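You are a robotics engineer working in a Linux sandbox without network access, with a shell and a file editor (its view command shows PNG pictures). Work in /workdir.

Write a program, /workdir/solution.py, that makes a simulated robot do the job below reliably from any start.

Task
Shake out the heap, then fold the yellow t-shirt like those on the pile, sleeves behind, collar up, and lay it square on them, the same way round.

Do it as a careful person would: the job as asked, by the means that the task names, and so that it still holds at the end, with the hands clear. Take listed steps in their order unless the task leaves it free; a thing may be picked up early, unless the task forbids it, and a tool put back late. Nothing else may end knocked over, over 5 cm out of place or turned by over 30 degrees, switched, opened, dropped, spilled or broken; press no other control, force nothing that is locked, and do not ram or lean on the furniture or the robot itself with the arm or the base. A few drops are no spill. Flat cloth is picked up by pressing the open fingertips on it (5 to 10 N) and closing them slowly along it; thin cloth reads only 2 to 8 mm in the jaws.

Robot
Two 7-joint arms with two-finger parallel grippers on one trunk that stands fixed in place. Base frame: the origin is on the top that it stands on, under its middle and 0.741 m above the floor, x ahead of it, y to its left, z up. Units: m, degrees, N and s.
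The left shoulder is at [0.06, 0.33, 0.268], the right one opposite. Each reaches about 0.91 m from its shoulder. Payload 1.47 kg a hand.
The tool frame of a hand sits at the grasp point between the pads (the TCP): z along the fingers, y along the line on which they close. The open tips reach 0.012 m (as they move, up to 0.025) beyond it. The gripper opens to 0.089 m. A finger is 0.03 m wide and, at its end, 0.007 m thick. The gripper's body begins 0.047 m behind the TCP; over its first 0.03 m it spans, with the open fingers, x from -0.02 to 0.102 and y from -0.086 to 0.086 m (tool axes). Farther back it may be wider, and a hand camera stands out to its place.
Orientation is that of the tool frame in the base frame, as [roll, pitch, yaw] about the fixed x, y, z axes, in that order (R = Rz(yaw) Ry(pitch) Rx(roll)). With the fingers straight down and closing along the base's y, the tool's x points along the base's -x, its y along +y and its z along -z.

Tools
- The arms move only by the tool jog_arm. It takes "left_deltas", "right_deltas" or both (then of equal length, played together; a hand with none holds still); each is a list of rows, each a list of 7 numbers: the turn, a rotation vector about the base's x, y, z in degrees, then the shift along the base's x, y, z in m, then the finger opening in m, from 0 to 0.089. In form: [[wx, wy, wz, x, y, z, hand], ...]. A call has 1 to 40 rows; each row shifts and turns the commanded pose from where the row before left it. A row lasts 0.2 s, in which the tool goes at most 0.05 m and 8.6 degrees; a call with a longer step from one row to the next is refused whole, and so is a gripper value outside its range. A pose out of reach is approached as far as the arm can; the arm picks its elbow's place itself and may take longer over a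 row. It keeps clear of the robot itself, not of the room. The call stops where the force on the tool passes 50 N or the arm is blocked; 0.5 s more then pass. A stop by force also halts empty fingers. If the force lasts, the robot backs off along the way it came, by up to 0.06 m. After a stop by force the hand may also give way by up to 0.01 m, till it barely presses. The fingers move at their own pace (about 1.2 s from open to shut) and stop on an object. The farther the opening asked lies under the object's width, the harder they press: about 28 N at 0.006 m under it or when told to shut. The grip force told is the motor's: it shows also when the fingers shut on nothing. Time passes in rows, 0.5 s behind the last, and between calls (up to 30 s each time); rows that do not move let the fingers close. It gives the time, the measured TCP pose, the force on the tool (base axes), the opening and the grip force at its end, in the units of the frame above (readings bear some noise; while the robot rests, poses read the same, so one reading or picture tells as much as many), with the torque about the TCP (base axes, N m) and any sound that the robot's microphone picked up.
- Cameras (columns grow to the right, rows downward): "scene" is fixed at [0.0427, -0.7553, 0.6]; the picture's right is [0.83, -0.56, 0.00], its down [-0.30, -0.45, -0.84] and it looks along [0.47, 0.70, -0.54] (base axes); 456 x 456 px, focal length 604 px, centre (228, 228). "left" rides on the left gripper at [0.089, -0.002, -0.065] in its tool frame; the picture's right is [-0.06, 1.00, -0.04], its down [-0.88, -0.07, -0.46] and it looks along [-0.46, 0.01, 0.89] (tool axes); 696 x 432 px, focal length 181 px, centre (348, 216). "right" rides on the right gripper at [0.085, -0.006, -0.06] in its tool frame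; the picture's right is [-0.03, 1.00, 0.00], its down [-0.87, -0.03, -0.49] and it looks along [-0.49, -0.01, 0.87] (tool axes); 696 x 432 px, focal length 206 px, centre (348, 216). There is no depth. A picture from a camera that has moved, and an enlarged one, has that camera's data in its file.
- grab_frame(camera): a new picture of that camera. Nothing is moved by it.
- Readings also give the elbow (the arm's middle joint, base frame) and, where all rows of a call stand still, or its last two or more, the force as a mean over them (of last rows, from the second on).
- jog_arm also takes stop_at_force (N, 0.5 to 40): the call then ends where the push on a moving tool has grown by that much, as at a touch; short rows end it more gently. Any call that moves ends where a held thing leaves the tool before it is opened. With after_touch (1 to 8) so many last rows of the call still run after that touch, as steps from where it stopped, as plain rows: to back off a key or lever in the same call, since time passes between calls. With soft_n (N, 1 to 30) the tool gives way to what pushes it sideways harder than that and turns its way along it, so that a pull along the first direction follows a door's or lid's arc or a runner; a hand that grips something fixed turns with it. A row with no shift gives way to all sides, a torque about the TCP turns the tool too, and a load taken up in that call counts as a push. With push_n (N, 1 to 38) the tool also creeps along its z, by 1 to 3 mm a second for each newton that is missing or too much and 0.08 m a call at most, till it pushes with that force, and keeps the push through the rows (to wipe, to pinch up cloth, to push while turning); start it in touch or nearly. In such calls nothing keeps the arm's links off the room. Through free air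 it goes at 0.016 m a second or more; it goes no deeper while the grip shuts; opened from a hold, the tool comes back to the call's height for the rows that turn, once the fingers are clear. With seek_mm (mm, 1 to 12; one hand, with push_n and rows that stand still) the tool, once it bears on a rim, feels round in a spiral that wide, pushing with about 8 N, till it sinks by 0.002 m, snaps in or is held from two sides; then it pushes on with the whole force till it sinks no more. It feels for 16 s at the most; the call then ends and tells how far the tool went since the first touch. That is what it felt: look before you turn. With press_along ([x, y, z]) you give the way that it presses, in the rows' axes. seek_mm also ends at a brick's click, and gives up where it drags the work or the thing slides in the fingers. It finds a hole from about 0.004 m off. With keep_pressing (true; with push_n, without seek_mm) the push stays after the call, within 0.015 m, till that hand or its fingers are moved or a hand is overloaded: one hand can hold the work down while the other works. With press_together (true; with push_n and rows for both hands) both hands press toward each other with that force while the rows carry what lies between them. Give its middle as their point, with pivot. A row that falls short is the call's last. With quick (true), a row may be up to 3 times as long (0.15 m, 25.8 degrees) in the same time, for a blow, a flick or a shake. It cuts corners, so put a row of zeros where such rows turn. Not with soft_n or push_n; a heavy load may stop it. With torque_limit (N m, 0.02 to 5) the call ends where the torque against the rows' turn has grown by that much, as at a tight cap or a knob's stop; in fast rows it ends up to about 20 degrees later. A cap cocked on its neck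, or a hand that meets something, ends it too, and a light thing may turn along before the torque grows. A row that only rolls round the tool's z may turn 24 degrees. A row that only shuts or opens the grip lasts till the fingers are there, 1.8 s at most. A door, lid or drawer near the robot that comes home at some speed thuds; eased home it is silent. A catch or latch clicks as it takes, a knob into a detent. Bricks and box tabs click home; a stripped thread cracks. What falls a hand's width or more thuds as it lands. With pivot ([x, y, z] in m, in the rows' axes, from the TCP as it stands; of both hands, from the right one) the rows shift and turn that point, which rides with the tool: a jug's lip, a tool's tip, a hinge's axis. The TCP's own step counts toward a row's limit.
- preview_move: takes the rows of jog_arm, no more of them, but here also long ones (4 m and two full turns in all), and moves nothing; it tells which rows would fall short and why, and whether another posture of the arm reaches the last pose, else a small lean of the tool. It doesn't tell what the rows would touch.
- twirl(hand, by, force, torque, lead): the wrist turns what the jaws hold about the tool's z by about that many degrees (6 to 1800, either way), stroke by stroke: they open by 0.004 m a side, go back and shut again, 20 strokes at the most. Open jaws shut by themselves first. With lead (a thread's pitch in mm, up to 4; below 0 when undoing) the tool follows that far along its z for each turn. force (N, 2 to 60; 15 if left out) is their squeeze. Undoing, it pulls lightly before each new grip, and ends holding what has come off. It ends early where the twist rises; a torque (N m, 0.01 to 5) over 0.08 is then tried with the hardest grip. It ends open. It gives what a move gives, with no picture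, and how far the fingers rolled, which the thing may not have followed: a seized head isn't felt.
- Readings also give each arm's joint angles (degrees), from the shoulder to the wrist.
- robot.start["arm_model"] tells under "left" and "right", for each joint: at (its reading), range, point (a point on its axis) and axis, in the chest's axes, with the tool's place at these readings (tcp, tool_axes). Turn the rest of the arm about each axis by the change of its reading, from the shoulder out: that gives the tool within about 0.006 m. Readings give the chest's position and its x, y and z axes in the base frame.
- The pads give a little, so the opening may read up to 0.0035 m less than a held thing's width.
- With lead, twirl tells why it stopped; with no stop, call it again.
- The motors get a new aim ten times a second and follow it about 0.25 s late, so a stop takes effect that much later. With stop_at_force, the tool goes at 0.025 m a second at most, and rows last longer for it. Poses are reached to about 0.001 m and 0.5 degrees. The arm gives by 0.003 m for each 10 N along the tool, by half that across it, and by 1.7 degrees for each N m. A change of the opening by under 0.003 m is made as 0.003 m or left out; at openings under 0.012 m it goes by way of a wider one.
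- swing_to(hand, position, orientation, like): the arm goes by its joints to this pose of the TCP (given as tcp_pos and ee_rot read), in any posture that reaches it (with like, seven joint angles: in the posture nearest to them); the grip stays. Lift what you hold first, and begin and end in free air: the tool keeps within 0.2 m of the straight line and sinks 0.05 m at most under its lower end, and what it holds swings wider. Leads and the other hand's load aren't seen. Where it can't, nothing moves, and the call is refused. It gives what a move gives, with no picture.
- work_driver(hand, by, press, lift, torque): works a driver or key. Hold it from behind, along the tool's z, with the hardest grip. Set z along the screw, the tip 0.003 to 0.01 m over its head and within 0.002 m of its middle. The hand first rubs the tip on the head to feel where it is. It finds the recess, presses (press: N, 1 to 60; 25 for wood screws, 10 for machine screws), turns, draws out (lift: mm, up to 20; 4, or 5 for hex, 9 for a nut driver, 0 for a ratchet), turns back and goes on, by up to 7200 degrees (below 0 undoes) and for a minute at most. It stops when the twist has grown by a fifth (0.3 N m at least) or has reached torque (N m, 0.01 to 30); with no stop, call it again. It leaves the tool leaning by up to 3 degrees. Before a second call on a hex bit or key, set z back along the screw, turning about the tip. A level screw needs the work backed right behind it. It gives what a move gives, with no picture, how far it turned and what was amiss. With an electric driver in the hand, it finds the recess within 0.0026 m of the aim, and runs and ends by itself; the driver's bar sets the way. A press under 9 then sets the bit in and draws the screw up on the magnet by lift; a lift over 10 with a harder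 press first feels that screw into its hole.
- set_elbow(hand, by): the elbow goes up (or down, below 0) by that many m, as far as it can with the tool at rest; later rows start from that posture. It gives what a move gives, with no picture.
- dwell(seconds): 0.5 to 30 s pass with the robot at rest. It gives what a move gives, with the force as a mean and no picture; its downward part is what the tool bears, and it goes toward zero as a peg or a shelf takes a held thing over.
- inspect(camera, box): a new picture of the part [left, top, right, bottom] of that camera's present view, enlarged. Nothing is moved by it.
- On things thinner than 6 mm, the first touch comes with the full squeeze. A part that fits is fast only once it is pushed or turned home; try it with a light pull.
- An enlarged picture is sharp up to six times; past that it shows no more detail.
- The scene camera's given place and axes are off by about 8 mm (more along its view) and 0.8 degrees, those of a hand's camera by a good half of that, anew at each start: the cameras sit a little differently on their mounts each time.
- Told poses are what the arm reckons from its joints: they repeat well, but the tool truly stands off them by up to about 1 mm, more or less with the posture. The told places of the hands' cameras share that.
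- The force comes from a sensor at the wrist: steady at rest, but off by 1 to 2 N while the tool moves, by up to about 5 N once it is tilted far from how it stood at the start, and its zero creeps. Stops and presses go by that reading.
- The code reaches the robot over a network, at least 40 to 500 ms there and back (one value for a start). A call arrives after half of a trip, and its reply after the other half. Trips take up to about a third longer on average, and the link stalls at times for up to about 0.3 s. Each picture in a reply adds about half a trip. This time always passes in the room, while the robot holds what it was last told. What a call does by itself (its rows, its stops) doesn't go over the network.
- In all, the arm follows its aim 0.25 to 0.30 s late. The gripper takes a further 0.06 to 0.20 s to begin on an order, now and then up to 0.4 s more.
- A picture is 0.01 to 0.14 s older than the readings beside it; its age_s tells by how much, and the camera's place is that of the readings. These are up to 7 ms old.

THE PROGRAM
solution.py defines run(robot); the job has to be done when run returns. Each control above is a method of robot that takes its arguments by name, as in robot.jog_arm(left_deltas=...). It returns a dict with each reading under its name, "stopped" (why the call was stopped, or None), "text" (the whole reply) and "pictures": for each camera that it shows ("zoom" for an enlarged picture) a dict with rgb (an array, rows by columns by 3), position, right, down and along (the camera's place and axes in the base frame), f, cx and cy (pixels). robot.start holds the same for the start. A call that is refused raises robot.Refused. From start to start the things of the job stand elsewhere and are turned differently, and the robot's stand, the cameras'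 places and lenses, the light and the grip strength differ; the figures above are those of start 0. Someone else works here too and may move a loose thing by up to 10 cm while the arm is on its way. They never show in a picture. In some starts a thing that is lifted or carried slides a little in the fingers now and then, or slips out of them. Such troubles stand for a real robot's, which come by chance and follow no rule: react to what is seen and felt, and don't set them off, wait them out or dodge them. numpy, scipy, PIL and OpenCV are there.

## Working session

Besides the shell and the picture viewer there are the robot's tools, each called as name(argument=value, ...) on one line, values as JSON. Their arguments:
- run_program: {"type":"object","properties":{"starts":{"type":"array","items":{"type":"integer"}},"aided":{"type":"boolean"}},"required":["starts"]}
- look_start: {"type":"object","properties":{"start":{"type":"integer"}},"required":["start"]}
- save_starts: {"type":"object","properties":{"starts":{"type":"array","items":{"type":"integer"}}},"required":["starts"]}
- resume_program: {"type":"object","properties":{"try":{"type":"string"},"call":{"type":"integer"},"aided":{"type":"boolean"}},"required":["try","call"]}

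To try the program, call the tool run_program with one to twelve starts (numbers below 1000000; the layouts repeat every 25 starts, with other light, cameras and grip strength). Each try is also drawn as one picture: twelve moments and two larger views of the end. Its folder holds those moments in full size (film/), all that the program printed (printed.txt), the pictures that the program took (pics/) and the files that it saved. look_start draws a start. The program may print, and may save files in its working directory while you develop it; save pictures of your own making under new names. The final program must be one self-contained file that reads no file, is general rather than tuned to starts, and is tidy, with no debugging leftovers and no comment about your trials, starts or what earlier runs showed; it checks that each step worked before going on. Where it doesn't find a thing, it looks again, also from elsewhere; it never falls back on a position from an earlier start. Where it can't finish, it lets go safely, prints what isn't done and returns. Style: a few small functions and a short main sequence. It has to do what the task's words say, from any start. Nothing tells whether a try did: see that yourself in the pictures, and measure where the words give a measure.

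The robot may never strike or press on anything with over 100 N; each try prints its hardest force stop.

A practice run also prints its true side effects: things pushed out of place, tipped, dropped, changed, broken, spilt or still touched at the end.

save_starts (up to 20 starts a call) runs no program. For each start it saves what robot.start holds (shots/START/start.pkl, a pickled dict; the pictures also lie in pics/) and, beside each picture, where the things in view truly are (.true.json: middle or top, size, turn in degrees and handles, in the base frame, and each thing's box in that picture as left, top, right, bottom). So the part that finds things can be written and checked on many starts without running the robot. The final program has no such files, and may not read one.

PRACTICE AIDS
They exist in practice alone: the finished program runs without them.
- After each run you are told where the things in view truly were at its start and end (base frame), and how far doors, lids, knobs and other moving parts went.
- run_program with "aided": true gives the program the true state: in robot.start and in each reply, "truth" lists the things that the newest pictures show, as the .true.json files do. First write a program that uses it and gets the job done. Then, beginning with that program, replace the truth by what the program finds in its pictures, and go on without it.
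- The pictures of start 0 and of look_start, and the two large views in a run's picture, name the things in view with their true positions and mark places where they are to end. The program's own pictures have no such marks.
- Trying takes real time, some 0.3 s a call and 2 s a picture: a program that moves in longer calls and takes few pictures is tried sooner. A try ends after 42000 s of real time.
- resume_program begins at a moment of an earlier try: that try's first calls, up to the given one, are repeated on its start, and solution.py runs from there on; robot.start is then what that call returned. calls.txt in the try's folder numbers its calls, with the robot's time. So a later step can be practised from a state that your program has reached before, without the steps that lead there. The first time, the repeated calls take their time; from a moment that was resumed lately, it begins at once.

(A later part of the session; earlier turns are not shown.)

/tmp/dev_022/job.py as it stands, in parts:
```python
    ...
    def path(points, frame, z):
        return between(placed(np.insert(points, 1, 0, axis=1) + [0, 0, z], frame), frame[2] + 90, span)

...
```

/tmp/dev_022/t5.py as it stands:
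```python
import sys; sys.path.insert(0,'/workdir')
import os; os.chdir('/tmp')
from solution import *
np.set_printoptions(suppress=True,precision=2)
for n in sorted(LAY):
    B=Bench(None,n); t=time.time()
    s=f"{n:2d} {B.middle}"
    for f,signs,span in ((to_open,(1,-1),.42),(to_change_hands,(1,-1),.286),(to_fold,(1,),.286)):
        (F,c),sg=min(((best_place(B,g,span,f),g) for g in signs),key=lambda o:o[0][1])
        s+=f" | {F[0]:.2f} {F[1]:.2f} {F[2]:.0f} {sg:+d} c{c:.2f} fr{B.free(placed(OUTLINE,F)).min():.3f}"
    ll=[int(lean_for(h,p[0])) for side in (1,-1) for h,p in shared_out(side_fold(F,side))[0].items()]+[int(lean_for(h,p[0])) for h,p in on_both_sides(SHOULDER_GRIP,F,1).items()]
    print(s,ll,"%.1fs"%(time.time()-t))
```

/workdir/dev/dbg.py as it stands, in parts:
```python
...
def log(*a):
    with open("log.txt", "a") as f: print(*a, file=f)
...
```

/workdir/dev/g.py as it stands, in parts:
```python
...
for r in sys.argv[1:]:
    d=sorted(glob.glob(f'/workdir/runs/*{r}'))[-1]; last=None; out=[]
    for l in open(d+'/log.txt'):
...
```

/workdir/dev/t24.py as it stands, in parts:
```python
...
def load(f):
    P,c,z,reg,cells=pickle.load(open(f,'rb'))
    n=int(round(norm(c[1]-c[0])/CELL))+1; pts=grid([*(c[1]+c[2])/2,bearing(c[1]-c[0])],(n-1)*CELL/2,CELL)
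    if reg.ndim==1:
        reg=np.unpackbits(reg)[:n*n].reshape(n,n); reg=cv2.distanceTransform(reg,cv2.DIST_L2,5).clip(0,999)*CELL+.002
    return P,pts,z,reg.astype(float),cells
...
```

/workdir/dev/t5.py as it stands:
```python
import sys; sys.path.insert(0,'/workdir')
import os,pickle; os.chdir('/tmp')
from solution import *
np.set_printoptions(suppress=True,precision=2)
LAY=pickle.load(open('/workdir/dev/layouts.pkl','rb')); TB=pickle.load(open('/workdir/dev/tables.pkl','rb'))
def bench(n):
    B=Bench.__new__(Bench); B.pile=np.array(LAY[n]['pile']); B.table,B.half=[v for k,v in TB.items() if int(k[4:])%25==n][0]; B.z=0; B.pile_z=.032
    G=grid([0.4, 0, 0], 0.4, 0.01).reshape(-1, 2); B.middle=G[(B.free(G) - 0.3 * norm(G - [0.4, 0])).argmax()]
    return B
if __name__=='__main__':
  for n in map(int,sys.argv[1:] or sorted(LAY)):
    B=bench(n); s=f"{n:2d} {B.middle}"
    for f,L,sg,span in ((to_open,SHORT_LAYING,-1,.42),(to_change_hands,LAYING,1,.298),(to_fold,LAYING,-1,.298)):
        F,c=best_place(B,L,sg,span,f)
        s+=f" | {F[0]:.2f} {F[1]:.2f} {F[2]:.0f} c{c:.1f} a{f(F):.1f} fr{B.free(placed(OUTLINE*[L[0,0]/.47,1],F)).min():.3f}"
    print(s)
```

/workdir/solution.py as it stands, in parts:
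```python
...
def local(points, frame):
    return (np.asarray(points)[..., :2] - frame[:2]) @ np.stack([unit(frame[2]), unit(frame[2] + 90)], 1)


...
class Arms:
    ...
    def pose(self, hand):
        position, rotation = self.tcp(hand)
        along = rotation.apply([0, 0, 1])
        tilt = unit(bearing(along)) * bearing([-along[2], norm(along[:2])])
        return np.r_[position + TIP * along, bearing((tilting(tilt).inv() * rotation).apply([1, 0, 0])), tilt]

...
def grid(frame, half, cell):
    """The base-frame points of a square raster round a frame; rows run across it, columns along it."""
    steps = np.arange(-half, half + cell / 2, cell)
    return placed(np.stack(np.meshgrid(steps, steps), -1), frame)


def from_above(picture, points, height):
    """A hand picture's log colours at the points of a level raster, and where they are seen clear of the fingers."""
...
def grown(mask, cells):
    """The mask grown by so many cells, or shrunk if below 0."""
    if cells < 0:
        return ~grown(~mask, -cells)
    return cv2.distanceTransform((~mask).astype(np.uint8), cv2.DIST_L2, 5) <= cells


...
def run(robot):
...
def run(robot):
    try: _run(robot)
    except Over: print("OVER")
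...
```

View /tmp/a.png

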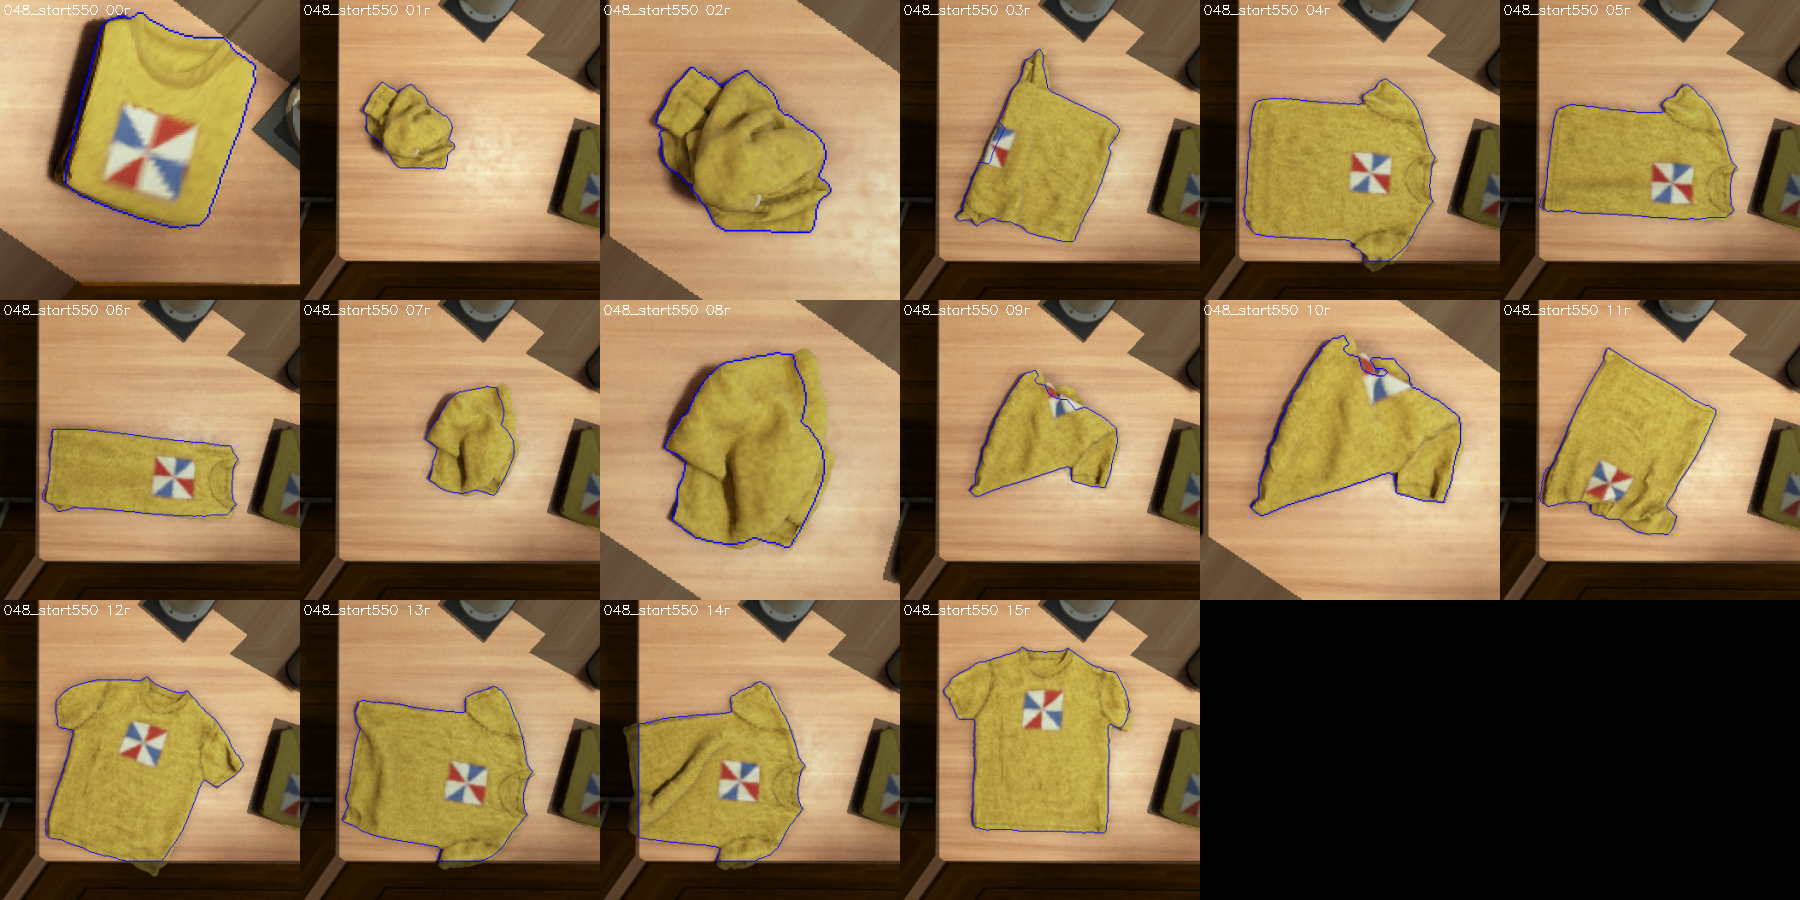

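```bash
cd /workdir
python3 - <<'E'
import pickle,glob,re
s=pickle.load(open('/workdir/shots/0/start.pkl','rb'))
for h in ('left','right'):
    m=s['arm_model'][h]; J=m['joints'] if 'joints' in m else m
    print(h,[j['range'] for j in J] if isinstance(J,list) else J.keys())
for d in sorted(glob.glob('/workdir/runs/0[234][1789]_start5*')):
    try: L=open(d+'/log.txt').read().split('\n')
    except: continue
    k=[i for i,l in enumerate(L) if l.startswith('## pinch 0.07')]
    if not k: continue
    out=[]
    for i in (k[0]-1,k[0]+1,k[0]+3):
        if not L[i].startswith('jog') or "('r'" not in L[i]: continue
        t=eval('['+L[i][L[i].index("('l'"):].replace(") (","),(")+']')
        out.append('h%4d L%s R%s'%(t[0][1][3],t[0][4][::2],t[1][4][::2]))
    print(d[-3:],int(d[-3:])%25,' | '.join(out).replace(', ',' '))
E
cat dev/t29.py; cat dev/t20.py
```

```text
left dict_keys(['at', 'range', 'point', 'axis', 'slides', 'tcp', 'tool_axes'])
right dict_keys(['at', 'range', 'point', 'axis', 'slides', 'tcp', 'tool_axes'])
500 0 h-130 L[50 -8 21 -102] R[-47 70 20 133] | h -66 L[53 17 18 -5] R[2 49 49 104] | h -66 L[49 -51 0 -61] R[-87 120 57 87]
503 3 h-129 L[33 3 12 -102] R[-7 32 -6 159] | h -67 L[36 19 16 -22] R[24 41 43 113] | h -67 L[37 -47 2 -74] R[28 35 -4 126]
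526 1 h-137 L[50 -5 18 -103] R[-48 70 33 126] | h -72 L[47 6 10 -22] R[-4 51 46 104] | h -73 L[50 -43 24 -84] R[-100 125 56 88]
527 2 h -98 L[48 0 16 -63] R[-24 50 31 93] | h -98 L[47 0 13 -62] R[-20 43 39 87] | h -98 L[46 3 15 -62] R[-23 50 35 92]
528 3 h-127 L[39 -3 18 -105] R[-9 34 -8 159] | h -67 L[36 18 15 -23] R[22 43 46 112] | h -68 L[38 -48 2 -74] R[26 37 -5 127]
529 4 h-142 L[49 3 9 -97] R[-15 40 57 111] | h -77 L[54 20 21 -15] R[10 41 46 114] | h -77 L[45 -24 25 -74] R[-82 118 51 86]
530 5 h-137 L[41 3 9 -100] R[-43 58 2 149] | h -19 L[41 31 13 45] R[1 37 24 50] | h -19 L[65 -78 -58 36] R[37 39 -19 86]
532 7 h -92 L[52 2 9 -45] R[-11 11 24 69] | h -92 L[51 2 8 -45] R[-12 9 19 73] | h -92 L[52 2 7 -44] R[-10 10 23 70]
531 6 h  46 L[55 -4 18 84] R[35 -23 10 -44] | h  63 L[38 -21 -2 85] R[33 28 4 -4] | h  64 L[34 -23 21 71] R[14 16 21 -48]
533 8 h-135 L[48 1 10 -92] R[-35 46 39 108] | h -68 L[52 15 15 -9] R[1 38 41 93] | h -68 L[45 -28 29 -73] R[-98 126 47 79]
538 13 h -53 L[34 4 3 -18] R[15 9 8 71] | h -43 L[41 13 11 2] R[33 28 22 96] | h -43 L[36 -70 -22 -49] R[46 21 -1 102]
541 16 h-128 L[32 2 15 -105] R[-3 34 -13 171] | h -37 L[35 33 33 16] R[30 33 26 90] | h -36 L[14 -30 -3 -39] R[38 30 9 95]
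546 21 h-120 L[34 3 10 -90] R[0 15 8 126] | h -39 L[44 29 17 23] R[24 19 21 75] | h -39 L[35 -26 21 -43] R[33 24 -6 96]
548 23 h-134 L[51 2 9 -87] R[-10 14 38 101] | h -39 L[51 12 5 20] R[12 25 19 70] | h -39 L[54 -48 24 -51] R[34 24 -11 92]
552 2 h -98 L[37 10 9 -59] R[-24 50 31 94] | h -64 L[26 3 9 -36] R[-15 62 27 102] | h -64 L[22 -27 26 -86] R[24 44 -21 116]
553 3 h-128 L[32 2 13 -103] R[-5 33 -11 166] | h -67 L[34 19 16 -25] R[24 42 44 113] | h -67 L[39 -48 1 -73] R[27 37 -5 127]
557 7 h -90 L[40 14 -4 -34] R[6 -2 26 69] | h -27 L[37 28 9 33] R[22 12 12 58] | h -26 L[43 -29 31 -38] R[42 13 -6 80]
563 13 h -53 L[49 -6 13 -22] R[12 11 8 69] | h -43 L[54 8 4 14] R[29 31 23 94] | h -43 L[43 -80 -41 -32] R[46 24 -4 103]
566 16 h-129 L[32 2 14 -105] R[-7 37 -15 173] | h -36 L[35 34 33 17] R[27 35 27 88] | h -36 L[13 -26 0 -40] R[36 32 7 95]
573 23 h-133 L[51 -2 14 -91] R[-34 38 35 104] | h -39 L[55 9 2 22] R[-2 37 24 65] | h -39 L[61 -56 18 -47] R[31 34 -20 95]
550 0 h  31 L[31 12 0 72] R[2 21 1 -8] | h 113 L[32 21 28 157] R[40 29 24 -54] | h 113 L[32 23 29 156] R[40 30 25 -55]
556 6 h  41 L[55 -6 19 78] R[35 -19 15 -40] | h  63 L[38 -22 -2 84] R[33 27 3 -3] | h  63 L[34 -23 21 71] R[14 16 21 -48]
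558 8 h-134 L[46 2 9 -92] R[-36 48 34 112] | h -67 L[50 17 16 -9] R[2 37 41 92] | h -67 L[43 -25 30 -72] R[-98 126 47 79]
560 10 h-127 L[42 3 10 -88] R[-34 50 30 114] | h -62 L[44 16 17 -10] R[0 44 40 93] | h -62 L[38 -31 22 -72] R[-102 129 49 82]
571 21 h-123 L[40 -7 20 -101] R[-7 25 -3 142] | h -39 L[52 24 12 29] R[15 26 25 71] | h -39 L[42 -35 12 -36] R[28 32 -11 99]
577 2 h -97 L[62 -13 28 -72] R[-25 52 30 96] | h -64 L[48 -9 -4 -20] R[-16 62 28 101] | h -63 L[55 -62 39 -96] R[25 42 -20 115]
from t20 import *
T=lambda a,F,s: abreast([[a,0,0]],np.array(F),s,.298)
print([(room(T(.011,F,-1))[0].round(3),strain(T(.011,F,-1)).round(2)) for F in ([.272,-.025,306],[.272,-.034,307],[.287,-.014,304],[.293,.066,294],[.522,-.377,133],[.314,-.027,317])])
ims=[]
for n in sorted(LAY):
    if n==14: continue
    B=bench(n); s=f'{n:2d}'
    O=np.vstack([np.clip(OUTLINE,[0,-.17],[.3,.17]),[[0,.22],[0,-.22]]]); F=best_place(B,O,-1,.42,to_take(.275,1)); w=abreast(laying(.32),F,-1,.42)
    H=np.r_[placed([.285,-.015],F),F[2]+183]
    s+=f" {F} r{room(T(.011,H,-1))[0]*1000:.0f},{room(w).min()*100:.0f} b{B.free(placed(np.clip(O,[0,-.16],[1,.16]),F)).min()*100:.0f} w{B.free(placed(O,F)).min()*100:.0f} l{lean_for('left',w['left'])[-1]:.0f},{lean_for('right',w['right']).min():.0f}"
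    G=best_place(B,OUTLINE,-1,.298,to_fold); w=abreast(laying(LENGTH),G,-1,.298)
    s+=f" | {G} {to_fold(G):.1f} r{room(w).min()*100:.0f},{room(abreast(LIFTING,G,-1,MIDDLE_SPAN)).min()*1000:.0f} b{B.free(placed(np.clip(OUTLINE,[0,-.16],[1,.16]),G)).min()*100:.0f} l{lean_for('left',w['left'])[-1]:.0f}"
    print(' '.join(s.split()))
from t5 import *
def draw(B,frames,label,S=240):
    im=np.full((S,S,3),40,np.uint8)
    def px(p): p=np.asarray(p); return np.stack([S/2-p[...,1]*S/1.3-10, S*0.85-p[...,0]*S/1.3],-1).astype(np.int32)
    sq=np.array([[1,1],[1,-1],[-1,-1],[-1,1]])
    cv2.fillPoly(im,[px(placed(sq*B.half,B.table))],(150,180,210))
    cv2.fillPoly(im,[px(placed(sq*PILE_HALF,B.pile))],(0,200,230)); cv2.line(im,tuple(px(B.pile[:2])),tuple(px(placed([.11,0],B.pile))),(0,0,0))
    for b in [*BASE.values(),[0,0]]: cv2.circle(im,tuple(px(b)),int(.065*S/1.3),(255,255,255),-1)
    for F,c in zip(frames,[(255,0,0),(0,0,255)]):
        cv2.polylines(im,[px(placed(OUTLINE*[.75 if c[1] else 1,1],F))],True,c)
    cv2.putText(im,label,(3,12),0,.42,(255,255,255)); return im
if __name__=='__main__':
  ims=[]
  for n in sorted(LAY):
    if n==14: continue
    B=bench(n); fs=[];s=str(n)
    fs=[best_place(B,OUTLINE,.33,1,.298,to_change_hands),best_place(B,OUTLINE,LENGTH,-1,.298,to_fold)]
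    body=lambda F,L:B.free(placed(np.clip(OUTLINE,[0,-.16],[L,.16]),F)).min()*100
    print(n,fs[0],'%.1f %.1f  b%.0f w%.0f'%(strain(on_both_sides(HEM_GRIP,fs[0],1)),strain(on_both_sides(HEM_GRIP,fs[0],-1)),body(fs[0],.33),B.free(placed(OUTLINE,fs[0])).min()*100),fs[1],'%.1f b%.0f w%.0f'%(to_fold(fs[1]),body(fs[1],1),B.free(placed(OUTLINE,fs[1])).min()*100),[int(lean_for(h,w[0])) for sd in (1,-1) for h,w in shared_out(side_fold(fs[1],sd)).items()],[int(lean_for(h,w).max()) for h,w in abreast(laying(LENGTH),fs[1],-1,.298).items()])
    ims.append(draw(B,fs,s))
  cv2.imwrite('/tmp/a.png',np.vstack([np.hstack(ims[i:i+6]) for i in range(0,24,6)]))
```

```bash
cd /workdir; python3 - <<'E'
import pickle
s=pickle.load(open('/workdir/shots/0/start.pkl','rb'))
for h in ('left','right'):
    m=s['arm_model'][h]; print(h,m['range'])
E
cat dev/t5.py; cd dev; time python3 t29.py; grep -A0 -B3 "pinch 0.07" ../runs/047_start566/log.txt | cut -c1-300
```

```text
left [[-175.0, 175.0], [-116.0, 118.0], [-175.0, 175.0], [-3.0, 181.0], [-175.0, 175.0], [-95.0, 178.0], [-175.0, 175.0]]
right [[-175.0, 175.0], [-116.0, 118.0], [-175.0, 175.0], [-3.0, 181.0], [-175.0, 175.0], [-95.0, 178.0], [-175.0, 175.0]]
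import sys; sys.path.insert(0,'/workdir')
import os,pickle; os.chdir('/tmp')
from solution import *
np.set_printoptions(suppress=True,precision=2)
LAY=pickle.load(open('/workdir/dev/layouts.pkl','rb')); TB=pickle.load(open('/workdir/dev/tables.pkl','rb'))
def bench(n):
    B=Bench.__new__(Bench); B.pile=np.array(LAY[n]['pile']); B.table,B.half=[v for k,v in TB.items() if int(k[4:])%25==n][0]; B.z=0; B.pile_z=.032
    G=grid([0.4, 0, 0], 0.4, 0.01).reshape(-1, 2); B.middle=G[(B.free(G) - 0.3 * norm(G - [0.4, 0])).argmax()]
    return B
if __name__=='__main__':
  for n in map(int,sys.argv[1:] or sorted(LAY)):
    B=bench(n); s=f"{n:2d} {B.middle}"
    for f,L,sg,span in ((to_open,SHORT_LAYING,-1,.42),(to_change_hands,LAYING,1,.298),(to_fold,LAYING,-1,.298)):
        F,c=best_place(B,L,sg,span,f)
        s+=f" | {F[0]:.2f} {F[1]:.2f} {F[2]:.0f} c{c:.1f} a{f(F):.1f} fr{B.free(placed(OUTLINE*[L[0,0]/.47,1],F)).min():.3f}"
    print(s)
[(np.float64(0.035), np.float64(0.25)), (np.float64(0.033), np.float64(0.31)), (np.float64(0.044), np.float64(0.07)), (np.float64(0.055), np.float64(0.01)), (np.float64(0.166), np.float64(2.22)), (np.float64(0.021), np.float64(0.95))]
0 [ 0.44 -0.3 105. ] r45,4 b4 w3 l22,-10 | [ 0.56 -0.31 127.5 ] 1.4 r6,24 b3 l25
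1 [ 0.44 -0.28 105. ] r45,4 b4 w4 l19,-10 | [ 0.52 -0.35 135. ] 1.6 r4,24 b2 l20
2 [ 0.37 -0.27 90. ] r82,4 b3 w-1 l17,-20 | [ 0.51 -0.17 165. ] 2.5 r3,24 b2 l0
3 [ 0.43 -0.21 97.5 ] r55,4 b4 w2 l13,-4 | [ 0.62 -0.21 142.5 ] 1.4 r5,24 b2 l11
4 [ 0.44 -0.32 112.5 ] r45,3 b4 w2 l20,-7 | [ 0.51 -0.38 135. ] 2.2 r6,24 b-0 l23
5 [ 0.44 -0.32 112.5 ] r45,3 b3 w2 l20,-7 | [ 0.52 -0.38 135. ] 1.8 r7,24 b-0 l25
6 [ 0.4 -0.36 97.5 ] r56,6 b3 w3 l38,-17 | [ 0.5 -0.4 127.5] 1.5 r5,24 b2 l31
7 [ 0.42 -0.39 105. ] r50,6 b2 w2 l41,-9 | [ 0.62 -0.24 -180. ] 2.7 r2,24 b1 l0
8 [ 0.44 -0.34 112.5 ] r46,4 b4 w4 l23,-6 | [ 0.57 -0.4 135. ] 1.5 r11,24 b2 l40
9 [ 0.43 -0.27 97.5 ] r51,6 b4 w4 l23,-10 | [ 0.65 -0.18 172.5 ] 1.5 r8,24 b3 l0
10 [ 0.44 -0.3 105. ] r45,4 b3 w3 l22,-10 | [ 0.59 -0.33 142.5 ] 1.4 r10,24 b3 l23
11 [ 0.45 -0.23 97.5 ] r48,4 b3 w2 l18,-3 | [ 0.63 -0.18 157.5 ] 1.4 r9,24 b4 l1
12 [ 0.44 -0.28 105. ] r45,4 b3 w3 l19,-10 | [ 0.6 -0.31 135. ] 1.4 r7,24 b3 l26
13 [ 0.45 -0.19 105. ] r39,4 b3 w1 l8,-1 | [ 0.63 0.08 -142.5 ] 1.4 r4,24 b2 l0
15 [ 0.43 -0.26 97.5 ] r52,6 b3 w3 l20,-9 | [ 0.65 -0.17 172.5 ] 1.5 r9,24 b3 l0
16 [ 0.48 -0.27 127.5 ] r35,4 b3 w2 l6,0 | [ 0.58 -0.2 135. ] 1.4 r3,24 b2 l8
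17 [ 0.46 -0.3 120. ] r41,3 b3 w3 l13,-2 | [ 0.55 -0.38 135. ] 1.5 r9,24 b2 l32
18 [ 0.46 -0.3 120. ] r41,3 b4 w4 l13,-2 | [ 0.59 -0.33 142.5 ] 1.4 r10,24 b3 l23
19 [ 0.43 -0.27 97.5 ] r51,6 b3 w3 l23,-10 | [ 0.59 -0.3 142.5 ] 1.4 r7,24 b3 l18
20 [ 0.39 -0.27 90. ] r77,4 b4 w2 l20,-17 | [ 0.65 -0.17 172.5 ] 1.5 r9,24 b4 l0
21 [ 0.44 -0.34 112.5 ] r46,4 b3 w3 l23,-6 | [ 0.71 -0.25 150. ] 1.4 r16,24 b3 l31
22 [ 0.44 -0.32 112.5 ] r45,3 b3 w2 l20,-7 | [ 0.59 -0.26 150. ] 1.5 r8,24 b5 l8
23 [ 0.46 -0.35 112.5 ] r42,6 b3 w3 l29,-2 | [ 0.55 -0.43 135. ] 1.7 r12,24 b2 l47
24 [ 0.43 -0.23 97.5 ] r54,5 b4 w1 l15,-6 | [ 0.63 -0.2 142.5 ] 1.4 r6,24 b3 l12
jog 4 {'push_n': 7} 13s t=199.0 ('l', [0.475, -0.001, -0.001, -129.964, -6.248, -8.072], [0.0, 0.4, 3.1], 0.07, [32, 29, 2, 113, 14, 38, -106]) ('r', [0.393, -0.099, -0.002, -129.7, 6.515, 7.848], [-0.2, 0.2, 1.2], 0.07, [-8, 12, 37, 151, -19, 10, 176])
jog 6 {'push_n': 7} 18s t=200.9 ('l', [0.476, -0.002, -0.002, -129.964, -6.248, -8.072], [-0.9, 1.5, 7.2], 0.0707, [32, 30, 2, 113, 14, 38, -106]) ('r', [0.394, -0.098, -0.003, -129.6, 6.438, 7.782], [-1.5, -1.3, 7.3], 0.0707, [-5, 12, 35, 150, -18, 10, 175])
jog 13 {'push_n': 7} 39s t=204.2 ('l', [0.477, -0.002, 0.004, -129.647, -5.987, -8.156], [0.1, 0.0, 6.4], 0.0072, [32, 29, 2, 113, 14, 38, -105]) ('r', [0.395, -0.099, 0.004, -129.628, 6.925, 7.898], [0.5, -0.7, 7.5], 0.0079, [-7, 10, 37, 151, -15, 10, 173])
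## pinch 0.07 [0.0072, 0.0079] [0.004, 0.004]
real	1m40.494s
user	1m28.364s
sys	0m11.075s
```

```bash
cd /workdir; cat > dev/e2.py <<'E'
# e2.py size run... : end views at pile_z+dz with mask outline and +-.0945/.107 guides
import sys; sys.path.insert(0,'/workdir')
import os,pickle,glob; os.chdir('/tmp')
from solution import *
size=int(sys.argv[1]); ims=[]
for r in sys.argv[2:]:
    d=sorted(glob.glob(f'/workdir/runs/*{r}'))[-1]; D=pickle.load(open(d+'/d.pkl','rb'))
    if 'end' not in D: continue
    P,pile,z=D['end']; cells=pickle.load(open(sorted(glob.glob(d+'/c??.pkl'))[-1],'rb'))[4]
    q=local(cells,pile); m=np.zeros((size,size),np.uint8); ij=np.clip(((q+.15)/.3*size).astype(int),0,size-1); m[ij[:,1],ij[:,0]]=1; m=grown(grown(m>0,5),-4)
    for p in P:
        c,_=from_above(p,grid(pile,.15,.3/(size-1)),z+.012); im=np.clip(np.exp(c)-12,0,255).astype(np.uint8)[...,::-1].copy()
        e=grown(m,1)&~m; e[::2]=0; im[e]=(0,0,255)
        a=((.15-np.array([.1145,.0945]))/.3*size).astype(int); cv2.rectangle(im,tuple(a),tuple(size-a),(255,0,0))
        im=np.ascontiguousarray(np.rot90(im[::-1])); cv2.putText(im,r[-3:]+' cam %.2f %.2f'%tuple(local(p['position'],pile)),(3,14),0,.5,(255,255,255)); ims.append(im)
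cols=1800//size//2*2
while len(ims)%cols: ims.append(0*ims[0])
cv2.imwrite('/tmp/a.png',np.vstack([np.hstack(ims[i:i+cols]) for i in range(0,len(ims),cols)]))
E
python3 dev/e2.py 420 048_start577 047_start563 048_start560 048_start571
```

```text
(no output)
```

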